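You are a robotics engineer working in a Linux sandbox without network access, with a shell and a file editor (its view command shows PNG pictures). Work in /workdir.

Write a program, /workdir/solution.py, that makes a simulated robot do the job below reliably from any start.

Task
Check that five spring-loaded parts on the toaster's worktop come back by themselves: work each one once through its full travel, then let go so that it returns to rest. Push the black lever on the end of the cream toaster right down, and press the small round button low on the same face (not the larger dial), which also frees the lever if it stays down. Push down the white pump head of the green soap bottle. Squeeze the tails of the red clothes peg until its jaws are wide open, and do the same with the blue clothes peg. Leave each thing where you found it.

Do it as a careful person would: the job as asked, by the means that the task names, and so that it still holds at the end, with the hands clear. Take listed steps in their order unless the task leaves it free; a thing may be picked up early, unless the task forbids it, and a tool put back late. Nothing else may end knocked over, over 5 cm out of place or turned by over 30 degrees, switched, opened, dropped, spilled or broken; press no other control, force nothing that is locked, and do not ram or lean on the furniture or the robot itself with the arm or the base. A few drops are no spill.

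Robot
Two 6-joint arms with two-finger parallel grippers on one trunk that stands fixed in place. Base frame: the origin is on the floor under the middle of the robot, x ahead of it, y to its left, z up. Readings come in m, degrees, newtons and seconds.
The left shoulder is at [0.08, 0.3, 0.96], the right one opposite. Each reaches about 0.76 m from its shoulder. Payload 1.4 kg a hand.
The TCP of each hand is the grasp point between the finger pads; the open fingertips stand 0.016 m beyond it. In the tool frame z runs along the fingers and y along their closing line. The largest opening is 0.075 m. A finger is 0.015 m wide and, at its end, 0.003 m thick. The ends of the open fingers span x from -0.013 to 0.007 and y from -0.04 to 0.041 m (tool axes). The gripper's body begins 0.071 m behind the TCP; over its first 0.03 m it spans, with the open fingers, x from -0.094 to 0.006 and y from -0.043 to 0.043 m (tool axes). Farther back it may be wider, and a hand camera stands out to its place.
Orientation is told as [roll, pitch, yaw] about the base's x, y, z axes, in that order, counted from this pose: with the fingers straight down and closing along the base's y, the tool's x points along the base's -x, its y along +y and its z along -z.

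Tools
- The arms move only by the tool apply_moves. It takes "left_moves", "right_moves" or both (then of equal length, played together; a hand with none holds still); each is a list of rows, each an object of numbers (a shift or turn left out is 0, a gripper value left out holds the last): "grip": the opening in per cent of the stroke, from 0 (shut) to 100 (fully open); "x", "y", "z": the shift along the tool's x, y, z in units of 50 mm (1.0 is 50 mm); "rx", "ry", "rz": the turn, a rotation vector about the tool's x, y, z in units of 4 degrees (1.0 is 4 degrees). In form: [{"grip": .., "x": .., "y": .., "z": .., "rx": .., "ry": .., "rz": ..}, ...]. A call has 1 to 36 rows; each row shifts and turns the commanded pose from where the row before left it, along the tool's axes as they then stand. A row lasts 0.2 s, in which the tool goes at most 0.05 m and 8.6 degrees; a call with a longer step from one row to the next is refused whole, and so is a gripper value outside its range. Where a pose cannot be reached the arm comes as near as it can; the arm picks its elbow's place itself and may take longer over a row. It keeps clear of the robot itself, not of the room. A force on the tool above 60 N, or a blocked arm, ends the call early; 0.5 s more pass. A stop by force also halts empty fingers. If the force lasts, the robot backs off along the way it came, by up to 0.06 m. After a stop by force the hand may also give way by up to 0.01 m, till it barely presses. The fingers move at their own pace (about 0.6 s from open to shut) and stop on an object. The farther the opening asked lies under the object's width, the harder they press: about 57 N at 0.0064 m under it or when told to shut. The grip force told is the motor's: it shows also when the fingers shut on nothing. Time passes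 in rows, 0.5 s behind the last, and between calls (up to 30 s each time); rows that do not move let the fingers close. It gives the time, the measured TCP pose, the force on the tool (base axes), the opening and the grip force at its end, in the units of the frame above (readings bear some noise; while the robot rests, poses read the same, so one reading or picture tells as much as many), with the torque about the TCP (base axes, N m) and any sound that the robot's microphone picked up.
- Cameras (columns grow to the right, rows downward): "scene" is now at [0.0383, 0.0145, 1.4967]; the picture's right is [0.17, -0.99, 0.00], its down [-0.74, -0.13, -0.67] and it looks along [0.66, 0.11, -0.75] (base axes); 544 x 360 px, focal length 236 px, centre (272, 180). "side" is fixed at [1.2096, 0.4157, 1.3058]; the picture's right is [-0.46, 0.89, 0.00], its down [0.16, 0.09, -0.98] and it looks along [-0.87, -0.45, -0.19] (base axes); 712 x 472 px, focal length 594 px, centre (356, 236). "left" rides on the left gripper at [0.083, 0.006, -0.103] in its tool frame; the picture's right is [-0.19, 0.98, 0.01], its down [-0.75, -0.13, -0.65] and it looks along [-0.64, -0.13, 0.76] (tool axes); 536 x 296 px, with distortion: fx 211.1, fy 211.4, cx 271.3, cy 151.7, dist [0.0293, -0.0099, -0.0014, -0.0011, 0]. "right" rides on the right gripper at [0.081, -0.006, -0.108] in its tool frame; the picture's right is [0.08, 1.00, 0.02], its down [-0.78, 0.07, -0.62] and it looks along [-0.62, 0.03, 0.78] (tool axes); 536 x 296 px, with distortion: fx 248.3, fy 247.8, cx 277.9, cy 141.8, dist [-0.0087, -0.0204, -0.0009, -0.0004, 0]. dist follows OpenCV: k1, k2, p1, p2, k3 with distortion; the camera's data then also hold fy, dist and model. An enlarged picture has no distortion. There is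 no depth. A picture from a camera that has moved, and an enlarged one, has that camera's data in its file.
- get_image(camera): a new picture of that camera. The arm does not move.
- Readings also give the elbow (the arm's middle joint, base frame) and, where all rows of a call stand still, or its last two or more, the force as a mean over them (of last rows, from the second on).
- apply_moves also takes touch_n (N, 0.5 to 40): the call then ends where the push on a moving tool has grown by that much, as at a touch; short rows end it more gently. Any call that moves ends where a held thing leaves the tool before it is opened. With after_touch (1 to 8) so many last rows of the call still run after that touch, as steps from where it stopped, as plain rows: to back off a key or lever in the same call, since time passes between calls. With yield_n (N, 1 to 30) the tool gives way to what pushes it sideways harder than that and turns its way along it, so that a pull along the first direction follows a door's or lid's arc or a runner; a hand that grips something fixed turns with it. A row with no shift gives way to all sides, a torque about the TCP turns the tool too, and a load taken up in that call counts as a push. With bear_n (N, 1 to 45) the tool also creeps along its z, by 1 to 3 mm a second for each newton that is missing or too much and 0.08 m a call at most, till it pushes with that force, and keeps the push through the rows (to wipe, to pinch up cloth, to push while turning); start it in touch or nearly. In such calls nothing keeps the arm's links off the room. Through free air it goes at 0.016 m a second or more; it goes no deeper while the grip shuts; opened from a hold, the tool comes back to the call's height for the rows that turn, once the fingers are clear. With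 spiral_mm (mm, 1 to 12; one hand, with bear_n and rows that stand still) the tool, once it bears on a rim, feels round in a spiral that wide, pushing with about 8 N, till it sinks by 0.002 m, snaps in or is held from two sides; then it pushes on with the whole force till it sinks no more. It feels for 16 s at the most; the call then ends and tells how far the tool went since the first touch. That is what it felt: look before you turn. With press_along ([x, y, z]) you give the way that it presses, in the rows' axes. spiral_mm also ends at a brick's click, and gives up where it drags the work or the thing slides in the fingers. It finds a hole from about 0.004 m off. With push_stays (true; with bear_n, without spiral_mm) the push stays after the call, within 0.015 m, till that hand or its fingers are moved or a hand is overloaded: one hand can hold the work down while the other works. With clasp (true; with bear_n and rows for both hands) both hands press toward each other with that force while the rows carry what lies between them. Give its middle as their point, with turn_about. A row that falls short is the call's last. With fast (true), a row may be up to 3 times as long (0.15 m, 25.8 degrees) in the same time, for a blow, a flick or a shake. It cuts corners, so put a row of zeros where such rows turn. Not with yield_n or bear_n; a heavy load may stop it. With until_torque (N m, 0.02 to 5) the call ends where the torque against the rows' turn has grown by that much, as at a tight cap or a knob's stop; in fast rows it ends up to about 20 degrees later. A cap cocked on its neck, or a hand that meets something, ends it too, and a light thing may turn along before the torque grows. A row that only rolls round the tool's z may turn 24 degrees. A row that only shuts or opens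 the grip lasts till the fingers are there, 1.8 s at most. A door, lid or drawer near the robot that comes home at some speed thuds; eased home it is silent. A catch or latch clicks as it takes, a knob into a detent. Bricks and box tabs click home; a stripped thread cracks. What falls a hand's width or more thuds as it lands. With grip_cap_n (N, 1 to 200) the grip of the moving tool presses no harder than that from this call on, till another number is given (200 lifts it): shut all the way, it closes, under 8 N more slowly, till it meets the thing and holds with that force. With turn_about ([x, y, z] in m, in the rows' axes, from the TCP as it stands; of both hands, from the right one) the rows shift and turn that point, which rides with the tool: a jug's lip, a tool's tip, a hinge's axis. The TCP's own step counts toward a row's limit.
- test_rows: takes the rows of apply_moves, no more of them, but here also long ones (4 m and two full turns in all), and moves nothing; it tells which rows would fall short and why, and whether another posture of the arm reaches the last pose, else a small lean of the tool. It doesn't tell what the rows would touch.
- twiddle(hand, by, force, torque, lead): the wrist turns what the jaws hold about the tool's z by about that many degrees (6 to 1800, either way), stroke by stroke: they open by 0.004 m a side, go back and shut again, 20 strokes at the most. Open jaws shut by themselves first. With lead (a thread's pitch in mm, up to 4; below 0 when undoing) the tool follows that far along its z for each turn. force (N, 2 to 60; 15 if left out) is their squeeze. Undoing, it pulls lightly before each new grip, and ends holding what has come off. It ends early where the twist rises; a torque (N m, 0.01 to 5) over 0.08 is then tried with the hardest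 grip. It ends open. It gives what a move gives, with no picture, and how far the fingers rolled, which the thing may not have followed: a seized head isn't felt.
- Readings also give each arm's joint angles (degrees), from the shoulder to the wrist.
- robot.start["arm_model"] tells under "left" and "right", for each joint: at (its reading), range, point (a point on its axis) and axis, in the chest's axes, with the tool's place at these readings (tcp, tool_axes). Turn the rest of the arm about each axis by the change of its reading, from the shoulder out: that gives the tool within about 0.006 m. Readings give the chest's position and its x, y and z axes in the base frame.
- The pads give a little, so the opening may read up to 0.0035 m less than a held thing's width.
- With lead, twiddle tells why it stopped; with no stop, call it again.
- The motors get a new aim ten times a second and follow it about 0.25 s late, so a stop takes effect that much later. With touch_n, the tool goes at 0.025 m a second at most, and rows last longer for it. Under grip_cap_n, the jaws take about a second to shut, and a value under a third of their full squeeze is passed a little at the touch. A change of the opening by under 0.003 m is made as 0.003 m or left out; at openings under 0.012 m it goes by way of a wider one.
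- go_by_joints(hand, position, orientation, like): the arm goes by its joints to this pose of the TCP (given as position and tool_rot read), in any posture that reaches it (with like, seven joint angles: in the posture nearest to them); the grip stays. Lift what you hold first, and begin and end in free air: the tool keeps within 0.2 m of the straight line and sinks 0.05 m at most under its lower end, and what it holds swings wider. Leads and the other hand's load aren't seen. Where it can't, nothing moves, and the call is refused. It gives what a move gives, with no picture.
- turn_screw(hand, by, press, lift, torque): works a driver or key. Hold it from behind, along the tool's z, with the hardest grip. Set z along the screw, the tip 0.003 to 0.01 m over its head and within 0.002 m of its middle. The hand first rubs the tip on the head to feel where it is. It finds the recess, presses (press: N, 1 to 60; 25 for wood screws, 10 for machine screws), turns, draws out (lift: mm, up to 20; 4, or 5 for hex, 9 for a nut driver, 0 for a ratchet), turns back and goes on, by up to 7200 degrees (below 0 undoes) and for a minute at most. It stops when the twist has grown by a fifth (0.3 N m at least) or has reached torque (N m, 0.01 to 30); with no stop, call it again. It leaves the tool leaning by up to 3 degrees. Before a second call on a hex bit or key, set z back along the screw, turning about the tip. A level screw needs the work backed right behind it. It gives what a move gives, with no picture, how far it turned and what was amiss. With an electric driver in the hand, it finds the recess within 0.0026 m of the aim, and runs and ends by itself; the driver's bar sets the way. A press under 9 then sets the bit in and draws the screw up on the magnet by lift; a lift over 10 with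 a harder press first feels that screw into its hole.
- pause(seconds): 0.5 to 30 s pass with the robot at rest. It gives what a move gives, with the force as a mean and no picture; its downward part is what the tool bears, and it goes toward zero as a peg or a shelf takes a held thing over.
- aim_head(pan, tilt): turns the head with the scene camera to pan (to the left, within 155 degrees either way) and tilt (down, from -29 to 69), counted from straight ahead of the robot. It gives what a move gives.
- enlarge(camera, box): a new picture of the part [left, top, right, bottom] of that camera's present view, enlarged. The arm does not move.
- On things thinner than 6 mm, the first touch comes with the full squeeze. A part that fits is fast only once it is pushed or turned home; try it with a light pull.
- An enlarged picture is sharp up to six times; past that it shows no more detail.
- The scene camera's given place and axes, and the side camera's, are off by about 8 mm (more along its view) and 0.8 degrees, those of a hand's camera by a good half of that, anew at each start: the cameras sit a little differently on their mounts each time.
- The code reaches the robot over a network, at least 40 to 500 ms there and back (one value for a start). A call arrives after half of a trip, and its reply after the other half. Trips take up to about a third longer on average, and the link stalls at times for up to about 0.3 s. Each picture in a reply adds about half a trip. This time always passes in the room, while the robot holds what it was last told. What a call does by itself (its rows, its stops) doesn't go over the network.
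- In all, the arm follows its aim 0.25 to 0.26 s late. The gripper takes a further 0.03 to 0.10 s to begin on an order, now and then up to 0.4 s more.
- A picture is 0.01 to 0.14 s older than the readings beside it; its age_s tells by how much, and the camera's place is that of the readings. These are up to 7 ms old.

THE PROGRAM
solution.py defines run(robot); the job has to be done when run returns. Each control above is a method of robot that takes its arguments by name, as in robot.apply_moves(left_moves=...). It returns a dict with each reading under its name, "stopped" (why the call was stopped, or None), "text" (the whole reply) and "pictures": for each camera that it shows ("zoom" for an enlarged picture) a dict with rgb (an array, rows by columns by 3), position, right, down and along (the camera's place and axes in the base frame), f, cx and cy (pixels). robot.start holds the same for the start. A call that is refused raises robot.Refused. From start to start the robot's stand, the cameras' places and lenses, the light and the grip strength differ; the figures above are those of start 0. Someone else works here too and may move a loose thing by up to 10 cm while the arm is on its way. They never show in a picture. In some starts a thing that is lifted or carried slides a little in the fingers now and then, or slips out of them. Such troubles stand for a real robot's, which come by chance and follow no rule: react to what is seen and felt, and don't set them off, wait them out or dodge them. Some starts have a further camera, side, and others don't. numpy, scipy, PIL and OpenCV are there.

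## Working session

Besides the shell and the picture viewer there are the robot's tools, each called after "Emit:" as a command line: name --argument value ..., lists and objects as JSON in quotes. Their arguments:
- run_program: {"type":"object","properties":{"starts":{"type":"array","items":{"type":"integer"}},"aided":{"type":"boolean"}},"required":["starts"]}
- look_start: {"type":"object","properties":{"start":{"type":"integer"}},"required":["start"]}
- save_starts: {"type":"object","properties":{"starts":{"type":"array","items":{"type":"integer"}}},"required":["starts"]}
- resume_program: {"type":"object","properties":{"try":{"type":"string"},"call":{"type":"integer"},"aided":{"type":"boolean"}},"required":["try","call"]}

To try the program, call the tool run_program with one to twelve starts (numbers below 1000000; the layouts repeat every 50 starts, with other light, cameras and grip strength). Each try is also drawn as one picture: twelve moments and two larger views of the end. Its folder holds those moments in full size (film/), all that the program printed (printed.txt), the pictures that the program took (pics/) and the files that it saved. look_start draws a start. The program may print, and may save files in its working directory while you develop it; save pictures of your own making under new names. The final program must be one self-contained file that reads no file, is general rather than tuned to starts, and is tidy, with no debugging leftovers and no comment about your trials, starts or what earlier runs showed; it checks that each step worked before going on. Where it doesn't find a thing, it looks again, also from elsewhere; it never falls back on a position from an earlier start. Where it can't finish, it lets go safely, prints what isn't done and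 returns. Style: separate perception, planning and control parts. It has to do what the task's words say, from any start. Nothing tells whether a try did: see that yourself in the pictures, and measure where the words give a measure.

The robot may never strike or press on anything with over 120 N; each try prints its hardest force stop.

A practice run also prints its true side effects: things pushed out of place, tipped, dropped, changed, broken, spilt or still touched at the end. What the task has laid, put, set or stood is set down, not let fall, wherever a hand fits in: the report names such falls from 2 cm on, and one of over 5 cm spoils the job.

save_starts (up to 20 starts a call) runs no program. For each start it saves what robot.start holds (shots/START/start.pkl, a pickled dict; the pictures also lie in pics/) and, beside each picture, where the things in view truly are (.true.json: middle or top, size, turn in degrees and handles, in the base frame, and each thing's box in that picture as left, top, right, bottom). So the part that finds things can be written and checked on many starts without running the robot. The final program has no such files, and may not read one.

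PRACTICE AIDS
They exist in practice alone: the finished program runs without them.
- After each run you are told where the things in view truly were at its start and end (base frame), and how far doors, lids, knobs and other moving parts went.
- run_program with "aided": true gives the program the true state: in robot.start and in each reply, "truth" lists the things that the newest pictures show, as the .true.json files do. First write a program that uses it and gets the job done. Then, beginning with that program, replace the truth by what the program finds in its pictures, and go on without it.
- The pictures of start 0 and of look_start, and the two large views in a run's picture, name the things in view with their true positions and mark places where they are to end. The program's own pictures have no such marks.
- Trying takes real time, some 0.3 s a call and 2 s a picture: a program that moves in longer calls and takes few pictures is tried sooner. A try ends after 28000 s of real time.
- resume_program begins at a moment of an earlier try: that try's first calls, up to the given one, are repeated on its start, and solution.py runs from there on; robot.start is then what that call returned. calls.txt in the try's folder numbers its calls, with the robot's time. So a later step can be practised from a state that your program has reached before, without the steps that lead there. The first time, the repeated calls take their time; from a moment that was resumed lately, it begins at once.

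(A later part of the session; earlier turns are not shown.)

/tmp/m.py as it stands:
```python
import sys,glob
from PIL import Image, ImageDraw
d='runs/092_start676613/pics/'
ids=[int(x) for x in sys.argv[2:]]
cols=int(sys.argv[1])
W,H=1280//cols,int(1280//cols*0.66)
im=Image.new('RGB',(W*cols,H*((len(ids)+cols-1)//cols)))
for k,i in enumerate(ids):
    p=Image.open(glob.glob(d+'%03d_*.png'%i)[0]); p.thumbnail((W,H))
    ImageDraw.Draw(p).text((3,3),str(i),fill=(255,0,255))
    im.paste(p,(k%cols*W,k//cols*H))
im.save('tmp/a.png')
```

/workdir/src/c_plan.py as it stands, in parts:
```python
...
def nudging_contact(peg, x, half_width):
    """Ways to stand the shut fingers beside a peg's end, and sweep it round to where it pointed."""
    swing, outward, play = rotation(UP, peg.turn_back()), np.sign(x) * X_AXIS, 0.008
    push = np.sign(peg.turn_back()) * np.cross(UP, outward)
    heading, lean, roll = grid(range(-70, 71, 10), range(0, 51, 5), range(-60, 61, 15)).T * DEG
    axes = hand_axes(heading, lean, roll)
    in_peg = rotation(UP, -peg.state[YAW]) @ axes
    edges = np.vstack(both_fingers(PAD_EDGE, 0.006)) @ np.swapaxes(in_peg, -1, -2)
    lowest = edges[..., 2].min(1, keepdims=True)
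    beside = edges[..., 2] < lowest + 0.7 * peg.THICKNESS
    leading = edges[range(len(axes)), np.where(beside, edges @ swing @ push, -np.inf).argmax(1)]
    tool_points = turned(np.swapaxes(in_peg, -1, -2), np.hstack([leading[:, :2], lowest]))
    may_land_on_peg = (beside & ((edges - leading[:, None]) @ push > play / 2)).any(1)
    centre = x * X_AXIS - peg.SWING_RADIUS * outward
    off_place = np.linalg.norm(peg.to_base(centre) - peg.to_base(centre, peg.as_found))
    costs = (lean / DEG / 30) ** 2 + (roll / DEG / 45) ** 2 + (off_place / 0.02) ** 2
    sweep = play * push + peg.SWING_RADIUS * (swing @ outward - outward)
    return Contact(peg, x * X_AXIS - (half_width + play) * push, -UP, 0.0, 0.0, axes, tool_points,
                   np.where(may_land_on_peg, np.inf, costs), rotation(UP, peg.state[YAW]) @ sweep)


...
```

```bash
cd /workdir && ls runs/103_start676613/pics/*.png | sed 's/.*\///;s/_.*//' | tail -32 | tr '\n' ' '; L=$(ls runs/103_start676613/pics/*.png | sed 's/.*\///;s/_.*//' | tail -16 | head -11 | tr '\n' ' '); sed -i 's/092_start/103_start/' /tmp/m.py; python3 /tmp/m.py 4 13 $L
```

```text
156 158 174 175 176 177 178 179 180 181 185 187 189 191 207 208 209 210 211 212 213 214 217 220 222 236 237 238 239 240 241 242 
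```

View /workdir/tmp/a.png

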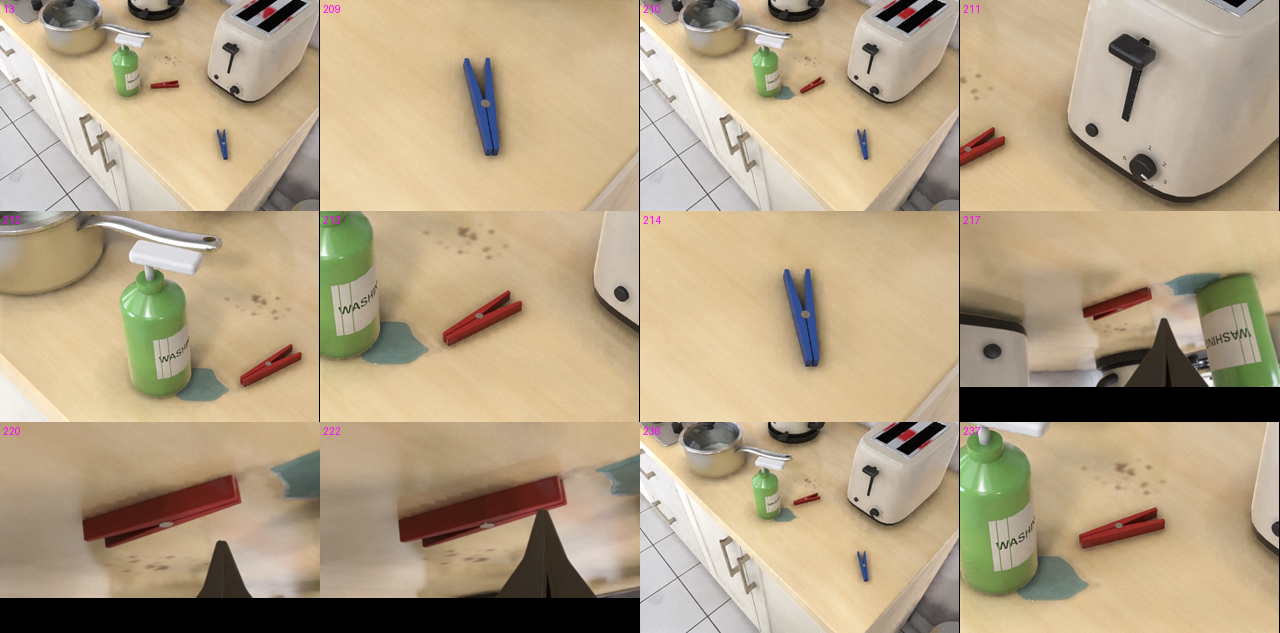

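```bash
cd /workdir && sed -i 's#(off_place / 0.02) \*\* 2#(off_place / 0.013) ** 2#' src/c_plan.py && sh dev/build.sh final && cp solution.py solution_final_v14.py && rm -rf src_v14 && cp -r src src_v14 && md5sum solution.py
```

```text
47bcba35d8144a184931dca152080fd6  solution.py
```

Emit:
run_program --starts '[676613]'

```text
start 676613: the program ran to its end; ended at 289 s after 210 calls; force stops 0; side effects: none; picture: runs/104_start676613/film.png
truly, at the start (base frame, m): toaster lever middle [0.639, -0.238, 1.036], slid to -0.0 (shut 0.0, open 0.076); washing-up liquid pump head middle [0.579, 0.068, 1.074], slid to -0.0 (shut 0.0, open 0.016); seventh clothes peg jaw middle [0.587, -0.01, 0.915], turned to -0.0 degrees (shut 0.0, open 16.0); ninth clothes peg jaw middle [0.412, -0.142, 0.915], turned to -0.0 degrees (shut 0.0, open 16.0); clothes peg middle [0.412, -0.133, 0.915], turned 91.0 degrees; toaster browning dial middle [0.542, -0.179, 0.948], turned to 100.0 degrees (shut 0.0, open 250.0); washing-up liquid pump middle [0.584, 0.085, 0.978], turned -18.0 degrees; clothes peg middle [0.596, -0.01, 0.915], turned 7.0 degrees; toaster middle [0.66, -0.26, 1.005], turned -137.0 degrees; saucepan middle [0.759, 0.18, 0.959], turned -115.0 degrees; saucepan lid middle [0.795, 0.255, 1.025], turned -115.0 degrees
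truly, at the end (base frame, m): toaster lever middle [0.639, -0.238, 1.036], slid to -0.0 (shut 0.0, open 0.076); toaster cancel button middle [0.588, -0.14, 0.948], slid to -0.0 (shut 0.0, open 0.002); washing-up liquid pump head middle [0.579, 0.068, 1.074], slid to -0.0 (shut 0.0, open 0.016); seventh clothes peg jaw middle [0.602, -0.006, 0.915], turned to -0.0 degrees (shut 0.0, open 16.0); ninth clothes peg jaw middle [0.411, -0.143, 0.915], turned to -0.0 degrees (shut 0.0, open 16.0); clothes peg middle [0.411, -0.134, 0.915], turned 91.0 degrees; toaster browning dial middle [0.542, -0.179, 0.948], turned to 100.0 degrees (shut 0.0, open 250.0); toaster middle [0.66, -0.26, 1.005], turned -137.0 degrees; washing-up liquid pump middle [0.584, 0.085, 0.978], turned -18.0 degrees; hood isolator switch middle [0.681, -0.486, 1.206], turned to 0.0 degrees (shut 0.0, open 50.0); fridge isolator switch middle [0.71, -0.458, 1.206], turned to 0.0 degrees (shut 0.0, open 50.0); oven isolator switch middle [0.739, -0.431, 1.206], turned to 0.0 degrees (shut 0.0, open 50.0)
truly, parts that move: toaster lever slides from 0 (shut) to 76 (open) mm: -0 at the start, -0 to 76 on the way, -0 at the end; washing-up liquid pump head slides from 0 (shut) to 16 (open) mm: -0 at the start, -0 to 16 on the way, -0 at the end; seventh clothes peg jaw turns from 0 (shut) to 16 (open) degrees: -0 at the start, -0 to 16 on the way, -0 at the end; ninth clothes peg jaw turns from 0 (shut) to 16 (open) degrees: -0 at the start, -0 to 16 on the way, -0 at the end; toaster browning dial turns from 0 (shut) to 250 (open) degrees: 100 at the start, 100 to 100 on the way, 100 at the end; hood isolator switch turns from 0 (shut) to 50 (open) degrees: 0 at the start, 0 to 0 on the way, 0 at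 the end; fridge isolator switch turns from 0 (shut) to 50 (open) degrees: 0 at the start, 0 to 0 on the way, 0 at the end; toaster cancel button slides from 0 (shut) to 2 (open) mm: -0 at the start, -0 to 2 on the way, -0 at the end
All five parts came back.
```

Emit:
run_program --starts '[72733,833479,302903,32169,408526,552762,844359,227925,341396,892177,175823,686606]'

```text
start 72733: the program ran to its end; ended at 396 s after 252 calls; force stops 0; side effects: spilled 3 ml or g; picture: runs/105_start72733/film.png
truly, at the start (base frame, m): toaster lever middle [0.663, -0.162, 1.036], slid to -0.0 (shut 0.0, open 0.076); toaster cancel button middle [0.599, -0.072, 0.948], slid to -0.0 (shut 0.0, open 0.002); washing-up liquid pump head middle [0.598, 0.131, 1.074], slid to -0.0 (shut 0.0, open 0.016); seventh clothes peg jaw middle [0.471, 0.076, 0.915], turned to -0.0 degrees (shut 0.0, open 16.0); ninth clothes peg jaw middle [0.386, -0.091, 0.915], turned to -0.0 degrees (shut 0.0, open 16.0); clothes peg middle [0.386, -0.082, 0.915], turned 100.0 degrees; clothes peg middle [0.476, 0.083, 0.915], turned 58.0 degrees; toaster browning dial middle [0.559, -0.117, 0.948], turned to 100.0 degrees (shut 0.0, open 250.0); washing-up liquid pump middle [0.61, 0.145, 0.977], turned -40.0 degrees; toaster middle [0.687, -0.181, 1.005], turned -129.0 degrees; saucepan middle [0.72, 0.291, 0.959], turned 172.0 degrees; saucepan lid middle [0.803, 0.28, 1.025], turned 172.0 degrees; baking cupboard right door middle [0.405, 0.072, 0.509], turned to 0.0 degrees (shut 0.0, open 100.0)
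truly, at the end (base frame, m): toaster lever middle [0.663, -0.164, 1.036], slid to -0.0 (shut 0.0, open 0.076); toaster cancel button middle [0.6, -0.074, 0.948], slid to -0.0 (shut 0.0, open 0.002); washing-up liquid pump head middle [0.598, 0.131, 1.074], slid to -0.0 (shut 0.0, open 0.016); seventh clothes peg jaw middle [0.471, 0.077, 0.915], turned to -0.0 degrees (shut 0.0, open 16.0); ninth clothes peg jaw middle [0.386, -0.091, 0.915], turned to -0.0 degrees (shut 0.0, open 16.0); clothes peg middle [0.385, -0.082, 0.915], turned 101.0 degrees; clothes peg middle [0.477, 0.085, 0.915], turned 59.0 degrees; toaster browning dial middle [0.559, -0.118, 0.948], turned to 100.0 degrees (shut 0.0, open 250.0); washing-up liquid pump middle [0.609, 0.145, 0.977], turned -40.0 degrees; toaster middle [0.687, -0.183, 1.005], turned -129.0 degrees; hood isolator switch middle [0.738, -0.402, 1.206], turned to 0.0 degrees (shut 0.0, open 50.0); fridge isolator switch middle [0.763, -0.371, 1.206], turned to 0.0 degrees (shut 0.0, open 50.0)
truly, parts that move: toaster lever slides from 0 (shut) to 76 (open) mm: -0 at the start, -0 to 76 on the way, -0 at the end; toaster cancel button slides from 0 (shut) to 2 (open) mm: -0 at the start, -0 to 2 on the way, -0 at the end; washing-up liquid pump head slides from 0 (shut) to 16 (open) mm: -0 at the start, -0 to 16 on the way, -0 at the end; seventh clothes peg jaw turns from 0 (shut) to 16 (open) degrees: -0 at the start, -0 to 16 on the way, -0 at the end; ninth clothes peg jaw turns from 0 (shut) to 16 (open) degrees: -0 at the start, -0 to 16 on the way, -0 at the end; toaster browning dial turns from 0 (shut) to 250 (open) degrees: 100 at the start, 100 to 100 on the way, 100 at the end; baking cupboard right door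 turns from 0 (shut) to 100 (open) degrees: 0 at the start, 0 to 0 on the way, 0 at the end; hood isolator switch turns from 0 (shut) to 50 (open) degrees: 0 at the start, 0 to 0 on the way, 0 at the end
toaster button: it is stiff and not yet home; the toaster has to be held
All five parts came back.

start 833479: the program ran to its end; ended at 529 s after 297 calls; force stops 0; side effects: none; picture: runs/105_start833479/film.png
truly, at the start (base frame, m): toaster lever middle [0.644, -0.187, 1.042], slid to -0.0 (shut 0.0, open 0.076); toaster cancel button middle [0.59, -0.091, 0.954], slid to -0.0 (shut 0.0, open 0.002); washing-up liquid pump head middle [0.54, 0.126, 1.08], slid to -0.0 (shut 0.0, open 0.016); seventh clothes peg jaw middle [0.489, 0.053, 0.921], turned to -0.0 degrees (shut 0.0, open 16.0); ninth clothes peg jaw middle [0.469, -0.026, 0.921], turned to -0.0 degrees (shut 0.0, open 16.0); washing-up liquid pump middle [0.546, 0.143, 0.983], turned -18.0 degrees; clothes peg middle [0.491, 0.062, 0.921], turned 85.0 degrees; toaster browning dial middle [0.545, -0.131, 0.954], turned to 100.0 degrees (shut 0.0, open 250.0); clothes peg middle [0.473, -0.018, 0.921], turned 71.0 degrees; toaster middle [0.666, -0.209, 1.011], turned -135.0 degrees; saucepan middle [0.768, 0.309, 0.964], turned 179.0 degrees; baking cupboard right door middle [0.414, 0.074, 0.515], turned to 0.0 degrees (shut 0.0, open 100.0)
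truly, at the end (base frame, m): toaster lever middle [0.643, -0.19, 1.042], slid to -0.0 (shut 0.0, open 0.076); toaster cancel button middle [0.591, -0.093, 0.954], slid to -0.0 (shut 0.0, open 0.002); washing-up liquid pump head middle [0.539, 0.126, 1.08], slid to -0.0 (shut 0.0, open 0.016); seventh clothes peg jaw middle [0.489, 0.053, 0.921], turned to -0.0 degrees (shut 0.0, open 16.0); ninth clothes peg jaw middle [0.469, -0.026, 0.921], turned to -0.0 degrees (shut 0.0, open 16.0); washing-up liquid pump middle [0.545, 0.143, 0.983], turned -18.0 degrees; toaster browning dial middle [0.545, -0.132, 0.954], turned to 100.0 degrees (shut 0.0, open 250.0); clothes peg middle [0.49, 0.062, 0.921], turned 86.0 degrees; toaster middle [0.664, -0.212, 1.011], turned -136.0 degrees; clothes peg middle [0.473, -0.018, 0.921], turned 71.0 degrees; oven isolator switch middle [0.749, -0.378, 1.212], turned to 0.0 degrees (shut 0.0, open 50.0); dishwasher isolator switch middle [0.777, -0.35, 1.212], turned to 0.0 degrees (shut 0.0, open 50.0)
truly, parts that move: toaster lever slides from 0 (shut) to 76 (open) mm: -0 at the start, -0 to 76 on the way, -0 at the end; toaster cancel button slides from 0 (shut) to 2 (open) mm: -0 at the start, -0 to 2 on the way, -0 at the end; washing-up liquid pump head slides from 0 (shut) to 16 (open) mm: -0 at the start, -0 to 16 on the way, -0 at the end; seventh clothes peg jaw turns from 0 (shut) to 16 (open) degrees: -0 at the start, -0 to 16 on the way, -0 at the end; ninth clothes peg jaw turns from 0 (shut) to 16 (open) degrees: -0 at the start, -0 to 16 on the way, -0 at the end; toaster browning dial turns from 0 (shut) to 250 (open) degrees: 100 at the start, 100 to 100 on the way, 100 at the end; baking cupboard right door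 turns from 0 (shut) to 100 (open) degrees: 0 at the start, 0 to 0 on the way, 0 at the end; hood isolator switch turns from 0 (shut) to 50 (open) degrees: 0 at the start, 0 to 0 on the way, 0 at the end
toaster button: it is stiff and not yet home; the toaster has to be held
toaster button: the fingers slipped on the toaster
All five parts came back.

start 302903: the program ran to its end; ended at 387 s after 216 calls; force stops 0; side effects: none; picture: runs/105_start302903/film.png
truly, at the start (base frame, m): toaster lever middle [0.611, -0.262, 1.041], slid to -0.0 (shut 0.0, open 0.076); toaster cancel button middle [0.565, -0.162, 0.953], slid to -0.0 (shut 0.0, open 0.002); washing-up liquid pump head middle [0.533, 0.039, 1.079], slid to -0.0 (shut 0.0, open 0.016); seventh clothes peg jaw middle [0.447, 0.02, 0.92], turned to -0.0 degrees (shut 0.0, open 16.0); ninth clothes peg jaw middle [0.431, -0.15, 0.92], turned to -0.0 degrees (shut 0.0, open 16.0); toaster browning dial middle [0.517, -0.198, 0.953], turned to 100.0 degrees (shut 0.0, open 250.0); clothes peg middle [0.436, -0.143, 0.92], turned 60.0 degrees; clothes peg middle [0.455, 0.017, 0.92], turned -11.0 degrees; toaster middle [0.631, -0.286, 1.01], turned -140.0 degrees; washing-up liquid pump middle [0.549, 0.048, 0.982], turned -61.0 degrees; saucepan middle [0.758, 0.255, 0.964], turned -158.0 degrees; hood isolator switch middle [0.64, -0.512, 1.211], turned to 0.0 degrees (shut 0.0, open 50.0); fridge isolator switch middle [0.671, -0.486, 1.211], turned to 0.0 degrees (shut 0.0, open 50.0)
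truly, at the end (base frame, m): toaster lever middle [0.611, -0.262, 1.041], slid to -0.0 (shut 0.0, open 0.076); toaster cancel button middle [0.565, -0.162, 0.953], slid to -0.0 (shut 0.0, open 0.002); washing-up liquid pump head middle [0.534, 0.039, 1.079], slid to -0.0 (shut 0.0, open 0.016); seventh clothes peg jaw middle [0.444, 0.021, 0.92], turned to -0.0 degrees (shut 0.0, open 16.0); ninth clothes peg jaw middle [0.426, -0.153, 0.92], turned to -0.0 degrees (shut 0.0, open 16.0); toaster browning dial middle [0.517, -0.198, 0.953], turned to 100.0 degrees (shut 0.0, open 250.0); clothes peg middle [0.431, -0.146, 0.92], turned 61.0 degrees; toaster middle [0.631, -0.286, 1.01], turned -140.0 degrees; hood isolator switch middle [0.64, -0.512, 1.211], turned to 0.0 degrees (shut 0.0, open 50.0); washing-up liquid pump middle [0.55, 0.048, 0.982], turned -62.0 degrees; fridge isolator switch middle [0.671, -0.486, 1.211], turned to 0.0 degrees (shut 0.0, open 50.0); clothes peg middle [0.452, 0.019, 0.92], turned -10.0 degrees; oven isolator switch middle [0.701, -0.46, 1.211], turned to 0.0 degrees (shut 0.0, open 50.0); dishwasher isolator switch middle [0.732, -0.434, 1.211], turned to 0.0 degrees (shut 0.0, open 50.0)
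truly, parts that move: toaster lever slides from 0 (shut) to 76 (open) mm: -0 at the start, -0 to 76 on the way, -0 at the end; toaster cancel button slides from 0 (shut) to 2 (open) mm: -0 at the start, -0 to 2 on the way, -0 at the end; washing-up liquid pump head slides from 0 (shut) to 16 (open) mm: -0 at the start, -0 to 16 on the way, -0 at the end; seventh clothes peg jaw turns from 0 (shut) to 16 (open) degrees: -0 at the start, -0 to 16 on the way, -0 at the end; ninth clothes peg jaw turns from 0 (shut) to 16 (open) degrees: -0 at the start, -0 to 16 on the way, -0 at the end; toaster browning dial turns from 0 (shut) to 250 (open) degrees: 100 at the start, 100 to 100 on the way, 100 at the end; hood isolator switch turns from 0 (shut) to 50 (open) degrees: 0 at the start, 0 to 0 on the way, 0 at the end; fridge isolator switch turns from 0 (shut) to 50 (open) degrees: 0 at the start, 0 to 0 on the way, 0 at the end
soap pump: the soap bottle is not where it was seen
All five parts came back.

start 32169: the program ran to its end; ended at 296 s after 207 calls; force stops 1, the hardest at 64 N; side effects: none; picture: runs/105_start32169/film.png
truly, at the start (base frame, m): toaster lever middle [0.648, -0.18, 1.034], slid to -0.0 (shut 0.0, open 0.076); toaster cancel button middle [0.598, -0.082, 0.946], slid to -0.0 (shut 0.0, open 0.002); washing-up liquid pump head middle [0.543, 0.157, 1.072], slid to -0.0 (shut 0.0, open 0.016); seventh clothes peg jaw middle [0.575, 0.06, 0.913], turned to -0.0 degrees (shut 0.0, open 16.0); ninth clothes peg jaw middle [0.471, -0.025, 0.913], turned to -0.0 degrees (shut 0.0, open 16.0); washing-up liquid pump middle [0.561, 0.16, 0.975], turned -80.0 degrees; toaster browning dial middle [0.551, -0.12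, 0.946], turned to 100.0 degrees (shut 0.0, open 250.0); clothes peg middle [0.576, 0.069, 0.913], turned 89.0 degrees; clothes peg middle [0.47, -0.017, 0.913], turned 102.0 degrees; toaster middle [0.669, -0.202, 1.003], turned -137.0 degrees; baking cupboard right door middle [0.427, 0.09, 0.507], turned to 0.0 degrees (shut 0.0, open 100.0); saucepan middle [0.773, 0.257, 0.957], turned -168.0 degrees
truly, at the end (base frame, m): toaster lever middle [0.648, -0.18, 1.034], slid to -0.0 (shut 0.0, open 0.076); toaster cancel button middle [0.598, -0.082, 0.946], slid to -0.0 (shut 0.0, open 0.002); washing-up liquid pump head middle [0.543, 0.157, 1.072], slid to -0.0 (shut 0.0, open 0.016); seventh clothes peg jaw middle [0.576, 0.065, 0.913], turned to -0.0 degrees (shut 0.0, open 16.0); ninth clothes peg jaw middle [0.47, -0.026, 0.913], turned to -0.0 degrees (shut 0.0, open 16.0); washing-up liquid pump middle [0.561, 0.16, 0.975], turned -80.0 degrees; toaster browning dial middle [0.551, -0.12, 0.946], turned to 100.0 degrees (shut 0.0, open 250.0); toaster middle [0.669, -0.202, 1.003], turned -137.0 degrees; clothes peg middle [0.469, -0.017, 0.913], turned 103.0 degrees; clothes peg middle [0.576, 0.074, 0.913], turned 92.0 degrees
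truly, parts that move: toaster lever slides from 0 (shut) to 76 (open) mm: -0 at the start, -0 to 75.4 on the way, -0 at the end; toaster cancel button slides from 0 (shut) to 2 (open) mm: -0 at the start, -0 to 2 on the way, -0 at the end; washing-up liquid pump head slides from 0 (shut) to 16 (open) mm: -0 at the start, -0 to 16 on the way, -0 at the end; seventh clothes peg jaw turns from 0 (shut) to 16 (open) degrees: -0 at the start, -0 to 16 on the way, -0 at the end; ninth clothes peg jaw turns from 0 (shut) to 16 (open) degrees: -0 at the start, -0 to 16 on the way, -0 at the end; toaster browning dial turns from 0 (shut) to 250 (open) degrees: 100 at the start, 100 to 100 on the way, 100 at the end; baking cupboard right door turns from 0 (shut) to 100 (open) degrees: 0 at the start, 0 to 0 on the way, 0 at the end; oven isolator switch turns from 0 (shut) to 50 (open) degrees: 0 at the start, 0 to 0 on the way, 0 at the end
toaster lever: a move ended early: stopped in row 3 (right hand): the force on the tool passed its limit at 64 N (the readings are from after the stop); the commanded pose is now the measured one
red peg: the fingers shut to 9.4 mm, not on the tails' ends
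All five parts came back.

start 408526: the program ran to its end; ended at 259 s after 165 calls; force stops 0; side effects: none; picture: runs/105_start408526/film.png
truly, at the start (base frame, m): toaster lever middle [0.655, -0.111, 1.033], slid to -0.0 (shut 0.0, open 0.076); toaster cancel button middle [0.595, -0.018, 0.944], slid to -0.0 (shut 0.0, open 0.002); washing-up liquid pump head middle [0.586, 0.274, 1.07], slid to -0.0 (shut 0.0, open 0.016); seventh clothes peg jaw middle [0.565, 0.127, 0.911], turned to -0.0 degrees (shut 0.0, open 16.0); ninth clothes peg jaw middle [0.444, -0.001, 0.911], turned to -0.0 degrees (shut 0.0, open 16.0); washing-up liquid pump middle [0.596, 0.288, 0.974], turned -37.0 degrees; clothes peg middle [0.564, 0.136, 0.911], turned 102.0 degrees; toaster browning dial middle [0.553, -0.061, 0.944], turned to 100.0 degrees (shut 0.0, open 250.0); clothes peg middle [0.45, 0.007, 0.911], turned 57.0 degrees; toaster middle [0.678, -0.131, 1.001], turned -131.0 degrees; saucepan middle [0.711, 0.411, 0.955], turned -179.0 degrees; baking cupboard right door middle [0.408, 0.135, 0.505], turned to 0.0 degrees (shut 0.0, open 100.0); saucepan lid middle [0.794, 0.413, 1.022], turned -179.0 degrees
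truly, at the end (base frame, m): toaster lever middle [0.655, -0.111, 1.033], slid to -0.0 (shut 0.0, open 0.076); toaster cancel button middle [0.595, -0.018, 0.944], slid to -0.0 (shut 0.0, open 0.002); washing-up liquid pump head middle [0.586, 0.274, 1.07], slid to -0.0 (shut 0.0, open 0.016); seventh clothes peg jaw middle [0.564, 0.131, 0.911], turned to -0.0 degrees (shut 0.0, open 16.0); ninth clothes peg jaw middle [0.442, -0.004, 0.911], turned to -0.0 degrees (shut 0.0, open 16.0); washing-up liquid pump middle [0.597, 0.288, 0.974], turned -37.0 degrees; clothes peg middle [0.563, 0.14, 0.911], turned 103.0 degrees; toaster browning dial middle [0.553, -0.061, 0.944], turned to 100.0 degrees (shut 0.0, open 250.0); clothes peg middle [0.448, 0.003, 0.911], turned 58.0 degrees; hood isolator switch middle [0.72, -0.354, 1.202], turned to 0.0 degrees (shut 0.0, open 50.0); toaster middle [0.678, -0.131, 1.001], turned -131.0 degrees
truly, parts that move: toaster lever slides from 0 (shut) to 76 (open) mm: -0 at the start, -0 to 76 on the way, -0 at the end; toaster cancel button slides from 0 (shut) to 2 (open) mm: -0 at the start, -0 to 2 on the way, -0 at the end; washing-up liquid pump head slides from 0 (shut) to 16 (open) mm: -0 at the start, -0 to 16 on the way, -0 at the end; seventh clothes peg jaw turns from 0 (shut) to 16 (open) degrees: -0 at the start, -0 to 16 on the way, -0 at the end; ninth clothes peg jaw turns from 0 (shut) to 16 (open) degrees: -0 at the start, -0 to 16 on the way, -0 at the end; toaster browning dial turns from 0 (shut) to 250 (open) degrees: 100 at the start, 100 to 100 on the way, 100 at the end; baking cupboard right door turns from 0 (shut) to 100 (open) degrees: 0 at the start, 0 to 0 on the way, 0 at the end; hood isolator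 switch turns from 0 (shut) to 50 (open) degrees: 0 at the start, 0 to 0 on the way, 0 at the end
All five parts came back.

start 552762: the program ran to its end; ended at 244 s after 181 calls; force stops 0; side effects: none; picture: runs/105_start552762/film.png
truly, at the start (base frame, m): toaster lever middle [0.658, -0.139, 1.045], slid to -0.0 (shut 0.0, open 0.076); washing-up liquid pump head middle [0.578, 0.164, 1.083], slid to -0.0 (shut 0.0, open 0.016); seventh clothes peg jaw middle [0.476, 0.11, 0.924], turned to -0.0 degrees (shut 0.0, open 16.0); ninth clothes peg jaw middle [0.426, -0.06, 0.924], turned to -0.0 degrees (shut 0.0, open 16.0); clothes peg middle [0.485, 0.112, 0.924], turned 19.0 degrees; washing-up liquid pump middle [0.592, 0.174, 0.986], turned -55.0 degrees; clothes peg middle [0.425, -0.051, 0.924], turned 106.0 degrees; toaster browning dial middle [0.556, -0.09, 0.957], turned to 100.0 degrees (shut 0.0, open 250.0); toaster middle [0.682, -0.16, 1.014], turned -131.0 degrees; saucepan middle [0.756, 0.319, 0.968], turned -106.0 degrees; baking cupboard right door middle [0.411, 0.106, 0.518], turned to 0.0 degrees (shut 0.0, open 100.0); saucepan lid middle [0.779, 0.399, 1.034], turned -106.0 degrees
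truly, at the end (base frame, m): toaster lever middle [0.658, -0.139, 1.045], slid to -0.0 (shut 0.0, open 0.076); toaster cancel button middle [0.599, -0.047, 0.957], slid to -0.0 (shut 0.0, open 0.002); washing-up liquid pump head middle [0.578, 0.164, 1.083], slid to -0.0 (shut 0.0, open 0.016); seventh clothes peg jaw middle [0.472, 0.111, 0.924], turned to -0.0 degrees (shut 0.0, open 16.0); ninth clothes peg jaw middle [0.426, -0.062, 0.924], turned to -0.0 degrees (shut 0.0, open 16.0); clothes peg middle [0.481, 0.113, 0.924], turned 19.0 degrees; washing-up liquid pump middle [0.592, 0.174, 0.986], turned -55.0 degrees; clothes peg middle [0.425, -0.053, 0.924], turned 106.0 degrees; toaster browning dial middle [0.556, -0.09, 0.957], turned to 100.0 degrees (shut 0.0, open 250.0); toaster middle [0.682, -0.16, 1.014], turned -131.0 degrees; hood isolator switch middle [0.723, -0.383, 1.215], turned to 0.0 degrees (shut 0.0, open 50.0); saucepan lid middle [0.779, 0.399, 1.034], turned -106.0 degrees; saucepan middle [0.756, 0.319, 0.968], turned -106.0 degrees
truly, parts that move: toaster lever slides from 0 (shut) to 76 (open) mm: -0 at the start, -0 to 76 on the way, -0 at the end; washing-up liquid pump head slides from 0 (shut) to 16 (open) mm: -0 at the start, -0 to 16 on the way, -0 at the end; seventh clothes peg jaw turns from 0 (shut) to 16 (open) degrees: -0 at the start, -0 to 16 on the way, -0 at the end; ninth clothes peg jaw turns from 0 (shut) to 16 (open) degrees: -0 at the start, -0 to 16 on the way, -0 at the end; toaster browning dial turns from 0 (shut) to 250 (open) degrees: 100 at the start, 100 to 100 on the way, 100 at the end; baking cupboard right door turns from 0 (shut) to 100 (open) degrees: 0 at the start, 0 to 0 on the way, 0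 at the end; hood isolator switch turns from 0 (shut) to 50 (open) degrees: 0 at the start, 0 to 0 on the way, 0 at the end; fridge isolator switch turns from 0 (shut) to 50 (open) degrees: 0 at the start, 0 to 0 on the way, 0 at the end
All five parts came back.

start 844359: the program ran to its end; ended at 223 s after 162 calls; force stops 0; side effects: none; picture: runs/105_start844359/film.png
truly, at the start (base frame, m): toaster lever middle [0.68, -0.156, 1.035], slid to -0.0 (shut 0.0, open 0.076); toaster cancel button middle [0.618, -0.065, 0.947], slid to -0.0 (shut 0.0, open 0.002); washing-up liquid pump head middle [0.568, 0.156, 1.073], slid to -0.0 (shut 0.0, open 0.016); seventh clothes peg jaw middle [0.482, 0.106, 0.914], turned to -0.0 degrees (shut 0.0, open 16.0); ninth clothes peg jaw middle [0.424, -0.092, 0.914], turned to -0.0 degrees (shut 0.0, open 16.0); clothes peg middle [0.491, 0.106, 0.914], turned 8.0 degrees; clothes peg middle [0.426, -0.083, 0.914], turned 87.0 degrees; washing-up liquid pump middle [0.567, 0.174, 0.976], turned 3.0 degrees; toaster browning dial middle [0.577, -0.109, 0.947], turned to 100.0 degrees (shut 0.0, open 250.0); toaster middle [0.704, -0.176, 1.004], turned -130.0 degrees; saucepan middle [0.762, 0.372, 0.957], turned -124.0 degrees; baking cupboard right door middle [0.428, 0.084, 0.508], turned to 0.0 degrees (shut 0.0, open 100.0)
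truly, at the end (base frame, m): toaster lever middle [0.68, -0.156, 1.035], slid to -0.0 (shut 0.0, open 0.076); toaster cancel button middle [0.618, -0.065, 0.947], slid to -0.0 (shut 0.0, open 0.002); washing-up liquid pump head middle [0.568, 0.156, 1.073], slid to -0.0 (shut 0.0, open 0.016); seventh clothes peg jaw middle [0.481, 0.106, 0.914], turned to -0.0 degrees (shut 0.0, open 16.0); ninth clothes peg jaw middle [0.424, -0.096, 0.914], turned to -0.0 degrees (shut 0.0, open 16.0); washing-up liquid pump middle [0.567, 0.174, 0.976], turned 4.0 degrees; clothes peg middle [0.425, -0.087, 0.914], turned 88.0 degrees; clothes peg middle [0.491, 0.106, 0.914], turned 8.0 degrees; toaster browning dial middle [0.577, -0.109, 0.947], turned to 100.0 degrees (shut 0.0, open 250.0); toaster middle [0.704, -0.176, 1.004], turned -130.0 degrees; hood isolator switch middle [0.75, -0.398, 1.205], turned to 0.0 degrees (shut 0.0, open 50.0); fridge isolator switch middle [0.775, -0.368, 1.205], turned to 0.0 degrees (shut 0.0, open 50.0)
truly, parts that move: toaster lever slides from 0 (shut) to 76 (open) mm: -0 at the start, -0 to 76 on the way, -0 at the end; toaster cancel button slides from 0 (shut) to 2 (open) mm: -0 at the start, -0 to 2 on the way, -0 at the end; washing-up liquid pump head slides from 0 (shut) to 16 (open) mm: -0 at the start, -0 to 16 on the way, -0 at the end; seventh clothes peg jaw turns from 0 (shut) to 16 (open) degrees: -0 at the start, -0 to 16 on the way, -0 at the end; ninth clothes peg jaw turns from 0 (shut) to 16 (open) degrees: -0 at the start, -0 to 16 on the way, -0 at the end; toaster browning dial turns from 0 (shut) to 250 (open) degrees: 100 at the start, 100 to 100 on the way, 100 at the end; baking cupboard right door turns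 from 0 (shut) to 100 (open) degrees: 0 at the start, 0 to 0 on the way, 0 at the end; hood isolator switch turns from 0 (shut) to 50 (open) degrees: 0 at the start, 0 to 0 on the way, 0 at the end
All five parts came back.

start 227925: the program ran to its end; ended at 282 s after 179 calls; force stops 0; side effects: none; picture: runs/105_start227925/film.png
truly, at the start (base frame, m): toaster lever middle [0.607, -0.232, 1.046], slid to -0.0 (shut 0.0, open 0.076); washing-up liquid pump head middle [0.514, 0.11, 1.083], slid to -0.0 (shut 0.0, open 0.016); seventh clothes peg jaw middle [0.527, 0.023, 0.925], turned to -0.0 degrees (shut 0.0, open 16.0); ninth clothes peg jaw middle [0.382, -0.127, 0.925], turned to -0.0 degrees (shut 0.0, open 16.0); washing-up liquid pump middle [0.53, 0.118, 0.987], turned -63.0 degrees; toaster browning dial middle [0.509, -0.174, 0.957], turned to 100.0 degrees (shut 0.0, open 250.0); clothes peg middle [0.392, -0.126, 0.925], turned 12.0 degrees; clothes peg middle [0.534, 0.029, 0.925], turned 44.0 degrees; toaster middle [0.628, -0.255, 1.014], turned -136.0 degrees; saucepan middle [0.723, 0.303, 0.968], turned 174.0 degrees; saucepan lid middle [0.805, 0.294, 1.035], turned 174.0 degrees; hood isolator switch middle [0.651, -0.48, 1.215], turned to 0.0 degrees (shut 0.0, open 50.0); fridge isolator switch middle [0.68, -0.452, 1.215], turned to 0.0 degrees (shut 0.0, open 50.0)
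truly, at the end (base frame, m): toaster lever middle [0.607, -0.232, 1.046], slid to -0.0 (shut 0.0, open 0.076); toaster cancel button middle [0.555, -0.135, 0.957], slid to -0.0 (shut 0.0, open 0.002); washing-up liquid pump head middle [0.514, 0.11, 1.084], slid to -0.0 (shut 0.0, open 0.016); seventh clothes peg jaw middle [0.533, 0.013, 0.925], turned to -0.0 degrees (shut 0.0, open 16.0); ninth clothes peg jaw middle [0.383, -0.127, 0.925], turned to -0.0 degrees (shut 0.0, open 16.0); toaster browning dial middle [0.509, -0.174, 0.957], turned to 100.0 degrees (shut 0.0, open 250.0); clothes peg middle [0.393, -0.126, 0.925], turned 14.0 degrees; toaster middle [0.628, -0.255, 1.014], turned -136.0 degrees; washing-up liquid pump middle [0.53, 0.118, 0.987], turned -63.0 degrees; hood isolator switch middle [0.651, -0.48, 1.215], turned to 0.0 degrees (shut 0.0, open 50.0); fridge isolator switch middle [0.68, -0.452, 1.215], turned to 0.0 degrees (shut 0.0, open 50.0); oven isolator switch middle [0.708, -0.425, 1.215], turned to 0.0 degrees (shut 0.0, open 50.0); clothes peg middle [0.54, 0.019, 0.925], turned 47.0 degrees; dishwasher isolator switch middle [0.737, -0.397, 1.215], turned to 0.0 degrees (shut 0.0, open 50.0)
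truly, parts that move: toaster lever slides from 0 (shut) to 76 (open) mm: -0 at the start, -0 to 76 on the way, -0 at the end; washing-up liquid pump head slides from 0 (shut) to 16 (open) mm: -0 at the start, -0 to 16 on the way, -0 at the end; seventh clothes peg jaw turns from 0 (shut) to 16 (open) degrees: -0 at the start, -0 to 16 on the way, -0 at the end; ninth clothes peg jaw turns from 0 (shut) to 16 (open) degrees: -0 at the start, -0 to 16 on the way, -0 at the end; toaster browning dial turns from 0 (shut) to 250 (open) degrees: 100 at the start, 100 to 100 on the way, 100 at the end; hood isolator switch turns from 0 (shut) to 50 (open) degrees: 0 at the start, 0 to 0 on the way, 0 at the end; fridge isolator switch turns from 0 (shut) to 50 (open) degrees: 0 at the start, 0 to 0 on the way, 0 at the end; oven isolator switch turns from 0 (shut) to 50 (open) degrees: 0 at the start, 0 to 0 on the way, 0 at the end
All five parts came back.

start 341396: the program ran to its end; ended at 260 s after 177 calls; force stops 0; side effects: none; picture: runs/105_start341396/film.png
truly, at the start (base frame, m): toaster lever middle [0.652, -0.207, 1.035], slid to -0.0 (shut 0.0, open 0.076); toaster cancel button middle [0.595, -0.113, 0.947], slid to -0.0 (shut 0.0, open 0.002); washing-up liquid pump head middle [0.613, 0.075, 1.073], slid to -0.0 (shut 0.0, open 0.016); seventh clothes peg jaw middle [0.573, 0.002, 0.914], turned to -0.0 degrees (shut 0.0, open 16.0); ninth clothes peg jaw middle [0.486, -0.044, 0.914], turned to -0.0 degrees (shut 0.0, open 16.0); toaster browning dial middle [0.551, -0.154, 0.947], turned to 100.0 degrees (shut 0.0, open 250.0); washing-up liquid pump middle [0.608, 0.092, 0.976], turned 15.0 degrees; clothes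 peg middle [0.487, -0.035, 0.914], turned 90.0 degrees; clothes peg middle [0.577, 0.01, 0.914], turned 68.0 degrees; saucepan middle [0.691, 0.291, 0.958], turned -152.0 degrees; saucepan lid middle [0.765, 0.33, 1.024], turned -152.0 degrees; toaster middle [0.675, -0.228, 1.004], turned -133.0 degrees
truly, at the end (base frame, m): toaster lever middle [0.652, -0.207, 1.035], slid to -0.0 (shut 0.0, open 0.076); toaster cancel button middle [0.595, -0.113, 0.947], slid to -0.0 (shut 0.0, open 0.002); washing-up liquid pump head middle [0.613, 0.075, 1.073], slid to -0.0 (shut 0.0, open 0.016); seventh clothes peg jaw middle [0.589, -0.007, 0.914], turned to -0.0 degrees (shut 0.0, open 16.0); ninth clothes peg jaw middle [0.485, -0.048, 0.914], turned to -0.0 degrees (shut 0.0, open 16.0); toaster browning dial middle [0.552, -0.154, 0.947], turned to 100.0 degrees (shut 0.0, open 250.0); toaster middle [0.675, -0.228, 1.004], turned -133.0 degrees; clothes peg middle [0.486, -0.04, 0.914], turned 90.0 degrees; washing-up liquid pump middle [0.608, 0.092, 0.976], turned 15.0 degrees; saucepan middle [0.691, 0.291, 0.958], turned -152.0 degrees; fridge isolator switch middle [0.737, -0.423, 1.205], turned to 0.0 degrees (shut 0.0, open 50.0); saucepan lid middle [0.765, 0.33, 1.024], turned -152.0 degrees; oven isolator switch middle [0.765, -0.393, 1.205], turned to 0.0 degrees (shut 0.0, open 50.0); clothes peg middle [0.593, 0.0, 0.914], turned 68.0 degrees
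truly, parts that move: toaster lever slides from 0 (shut) to 76 (open) mm: -0 at the start, -0 to 76 on the way, -0 at the end; toaster cancel button slides from 0 (shut) to 2 (open) mm: -0 at the start, -0 to 2 on the way, -0 at the end; washing-up liquid pump head slides from 0 (shut) to 16 (open) mm: -0 at the start, -0 to 16 on the way, -0 at the end; seventh clothes peg jaw turns from 0 (shut) to 16 (open) degrees: -0 at the start, -0 to 16 on the way, -0 at the end; ninth clothes peg jaw turns from 0 (shut) to 16 (open) degrees: -0 at the start, -0 to 16 on the way, -0 at the end; toaster browning dial turns from 0 (shut) to 250 (open) degrees: 100 at the start, 100 to 100 on the way, 100 at the end; kettle switch turns from 0 (shut) to 14 (open) degrees: 0 at the start, 0 to 0 on the way, 0 at the end; kettle lid turns from 0 (shut) to 82 (open) degrees: -0 at the start, -0 to -0 on the way, -0 at the end
All five parts came back.

start 892177: the program ran to its end; ended at 549 s after 297 calls; force stops 0; side effects: none; picture: runs/105_start892177/film.png
truly, at the start (base frame, m): toaster lever middle [0.649, -0.265, 1.04], slid to -0.0 (shut 0.0, open 0.076); toaster cancel button middle [0.599, -0.168, 0.951], slid to -0.0 (shut 0.0, open 0.002); washing-up liquid pump head middle [0.543, 0.09, 1.077], slid to -0.0 (shut 0.0, open 0.016); seventh clothes peg jaw middle [0.573, -0.03, 0.918], turned to -0.0 degrees (shut 0.0, open 16.0); ninth clothes peg jaw middle [0.49, -0.081, 0.918], turned to -0.0 degrees (shut 0.0, open 16.0); toaster browning dial middle [0.553, -0.206, 0.951], turned to 100.0 degrees (shut 0.0, open 250.0); washing-up liquid pump middle [0.56, 0.096, 0.981], turned -68.0 degrees; clothes peg middle [0.494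, -0.073, 0.918], turned 72.0 degrees; clothes peg middle [0.577, -0.021, 0.918], turned 72.0 degrees; toaster middle [0.67, -0.288, 1.008], turned -137.0 degrees; saucepan middle [0.8, 0.169, 0.962], turned -93.0 degrees; saucepan lid middle [0.805, 0.252, 1.029], turned -93.0 degrees
truly, at the end (base frame, m): toaster lever middle [0.649, -0.267, 1.04], slid to -0.0 (shut 0.0, open 0.076); toaster cancel button middle [0.599, -0.168, 0.951], slid to -0.0 (shut 0.0, open 0.002); washing-up liquid pump head middle [0.543, 0.09, 1.077], slid to -0.0 (shut 0.0, open 0.016); seventh clothes peg jaw middle [0.574, -0.035, 0.918], turned to -0.0 degrees (shut 0.0, open 16.0); ninth clothes peg jaw middle [0.49, -0.083, 0.918], turned to -0.0 degrees (shut 0.0, open 16.0); toaster browning dial middle [0.553, -0.206, 0.951], turned to 100.0 degrees (shut 0.0, open 250.0); toaster middle [0.67, -0.29, 1.008], turned -137.0 degrees; washing-up liquid pump middle [0.56, 0.097, 0.981], turned -69.0 degrees; clothes peg middle [0.494, -0.075, 0.919], turned 72.0 degrees; hood isolator switch middle [0.689, -0.514, 1.209], turned to 0.0 degrees (shut 0.0, open 50.0); clothes peg middle [0.578, -0.026, 0.919], turned 74.0 degrees
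truly, parts that move: toaster lever slides from 0 (shut) to 76 (open) mm: -0 at the start, -0 to 76 on the way, -0 at the end; toaster cancel button slides from 0 (shut) to 2 (open) mm: -0 at the start, -0 to 2 on the way, -0 at the end; washing-up liquid pump head slides from 0 (shut) to 16 (open) mm: -0 at the start, -0 to 16 on the way, -0 at the end; seventh clothes peg jaw turns from 0 (shut) to 16 (open) degrees: -0 at the start, -0 to 16 on the way, -0 at the end; ninth clothes peg jaw turns from 0 (shut) to 16 (open) degrees: -0 at the start, -0 to 16 on the way, -0 at the end; toaster browning dial turns from 0 (shut) to 250 (open) degrees: 100 at the start, 100 to 100 on the way, 100 at the end; hood isolator switch turns from 0 (shut) to 50 (open) degrees: 0 at the start, 0 to 0 on the way, 0 at the end; kettle switch turns from 0 (shut) to 14 (open) degrees: 0 at the start, 0 to 0 on the way, 0 at the end
toaster button: it is stiff and not yet home; the toaster has to be held
toaster button: it is stiff and not yet home; the toaster has to be held
toaster button: the left arm is held back
All five parts came back.

start 175823: the program ran to its end; ended at 298 s after 199 calls; force stops 0; side effects: none; picture: runs/105_start175823/film.png
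truly, at the start (base frame, m): toaster lever middle [0.689, -0.201, 1.029], slid to -0.0 (shut 0.0, open 0.076); toaster cancel button middle [0.628, -0.11, 0.941], slid to -0.0 (shut 0.0, open 0.002); washing-up liquid pump head middle [0.549, 0.087, 1.067], slid to -0.0 (shut 0.0, open 0.016); seventh clothes peg jaw middle [0.546, 0.014, 0.907], turned to -0.0 degrees (shut 0.0, open 16.0); ninth clothes peg jaw middle [0.396, -0.052, 0.907], turned to -0.0 degrees (shut 0.0, open 16.0); toaster browning dial middle [0.586, -0.154, 0.941], turned to 100.0 degrees (shut 0.0, open 250.0); clothes peg middle [0.404, -0.055, 0.907], turned -9.0 degrees; washing-up liquid pump middle [0.562, 0.099, 0.97], turned -45.0 degrees; clothes peg middle [0.546, 0.022, 0.907], turned 99.0 degrees; toaster middle [0.713, -0.222, 0.998], turned -130.0 degrees
truly, at the end (base frame, m): toaster lever middle [0.689, -0.201, 1.029], slid to -0.0 (shut 0.0, open 0.076); toaster cancel button middle [0.628, -0.11, 0.941], slid to -0.0 (shut 0.0, open 0.002); washing-up liquid pump head middle [0.549, 0.087, 1.067], slid to -0.0 (shut 0.0, open 0.016); seventh clothes peg jaw middle [0.545, 0.013, 0.907], turned to -0.0 degrees (shut 0.0, open 16.0); ninth clothes peg jaw middle [0.399, -0.052, 0.907], turned to -0.0 degrees (shut 0.0, open 16.0); toaster browning dial middle [0.586, -0.154, 0.941], turned to 100.0 degrees (shut 0.0, open 250.0); clothes peg middle [0.407, -0.054, 0.907], turned -9.0 degrees; washing-up liquid pump middle [0.562, 0.099, 0.97], turned -45.0 degrees; toaster middle [0.713, -0.222, 0.998], turned -130.0 degrees; clothes peg middle [0.545, 0.022, 0.907], turned 101.0 degrees
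truly, parts that move: toaster lever slides from 0 (shut) to 76 (open) mm: -0 at the start, -0 to 76 on the way, -0 at the end; toaster cancel button slides from 0 (shut) to 2 (open) mm: -0 at the start, -0 to 2 on the way, -0 at the end; washing-up liquid pump head slides from 0 (shut) to 16 (open) mm: -0 at the start, -0 to 16 on the way, -0 at the end; seventh clothes peg jaw turns from 0 (shut) to 16 (open) degrees: -0 at the start, -0 to 16 on the way, -0 at the end; ninth clothes peg jaw turns from 0 (shut) to 16 (open) degrees: -0 at the start, -0 to 16 on the way, -0 at the end; toaster browning dial turns from 0 (shut) to 250 (open) degrees: 100 at the start, 100 to 100 on the way, 100 at the end; kettle switch turns from 0 (shut) to 14 (open) degrees: 0 at the start, 0 to 0 on the way, 0 at the end; kettle lid turns from 0 (shut) to 82 (open) degrees: -0 at the start, -0 to -0 on the way, -0 at the end
All five parts came back.

start 686606: the program ran to its end; ended at 272 s after 186 calls; force stops 0; side effects: none; picture: runs/105_start686606/film.png
truly, at the start (base frame, m): toaster lever middle [0.655, -0.258, 1.039], slid to -0.0 (shut 0.0, open 0.076); toaster cancel button middle [0.611, -0.157, 0.951], slid to -0.0 (shut 0.0, open 0.002); washing-up liquid pump head middle [0.671, 0.069, 1.077], slid to -0.0 (shut 0.0, open 0.016); seventh clothes peg jaw middle [0.508, -0.01, 0.918], turned to -0.0 degrees (shut 0.0, open 16.0); ninth clothes peg jaw middle [0.419, -0.115, 0.918], turned to -0.0 degrees (shut 0.0, open 16.0); clothes peg middle [0.428, -0.116, 0.918], turned -3.0 degrees; toaster browning dial middle [0.563, -0.192, 0.951], turned to 100.0 degrees (shut 0.0, open 250.0); clothes peg middle [0.509, -0.001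, 0.918], turned 91.0 degrees; toaster middle [0.675, -0.282, 1.008], turned -141.0 degrees; washing-up liquid pump middle [0.688, 0.063, 0.981], turned -109.0 degrees
truly, at the end (base frame, m): toaster lever middle [0.655, -0.258, 1.039], slid to -0.0 (shut 0.0, open 0.076); toaster cancel button middle [0.611, -0.157, 0.951], slid to -0.0 (shut 0.0, open 0.002); washing-up liquid pump head middle [0.671, 0.069, 1.077], slid to -0.0 (shut 0.0, open 0.016); seventh clothes peg jaw middle [0.507, -0.015, 0.918], turned to -0.0 degrees (shut 0.0, open 16.0); ninth clothes peg jaw middle [0.422, -0.114, 0.918], turned to -0.0 degrees (shut 0.0, open 16.0); clothes peg middle [0.431, -0.116, 0.918], turned -3.0 degrees; toaster browning dial middle [0.563, -0.192, 0.951], turned to 100.0 degrees (shut 0.0, open 250.0); toaster middle [0.675, -0.282, 1.008], turned -141.0 degrees; hood isolator switch middle [0.679, -0.508, 1.209], turned to 0.0 degrees (shut 0.0, open 50.0); clothes peg middle [0.508, -0.006, 0.918], turned 91.0 degrees; fridge isolator switch middle [0.71, -0.483, 1.209], turned to 0.0 degrees (shut 0.0, open 50.0); oven isolator switch middle [0.741, -0.458, 1.209], turned to 0.0 degrees (shut 0.0, open 50.0); washing-up liquid pump middle [0.688, 0.063, 0.981], turned -109.0 degrees
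truly, parts that move: toaster lever slides from 0 (shut) to 76 (open) mm: -0 at the start, -0 to 76 on the way, -0 at the end; toaster cancel button slides from 0 (shut) to 2 (open) mm: -0 at the start, -0 to 2 on the way, -0 at the end; washing-up liquid pump head slides from 0 (shut) to 16 (open) mm: -0 at the start, -0 to 16 on the way, -0 at the end; seventh clothes peg jaw turns from 0 (shut) to 16 (open) degrees: -0 at the start, -0 to 16 on the way, -0 at the end; ninth clothes peg jaw turns from 0 (shut) to 16 (open) degrees: -0 at the start, -0 to 16 on the way, -0 at the end; toaster browning dial turns from 0 (shut) to 250 (open) degrees: 100 at the start, 100 to 100 on the way, 100 at the end; hood isolator switch turns from 0 (shut) to 50 (open) degrees: 0 at the start, 0 to 0 on the way, 0 at the end; fridge isolator switch turns from 0 (shut) to 50 (open) degrees: 0 at the start, 0 to 0 on the way, 0 at the end
All five parts came back.
```

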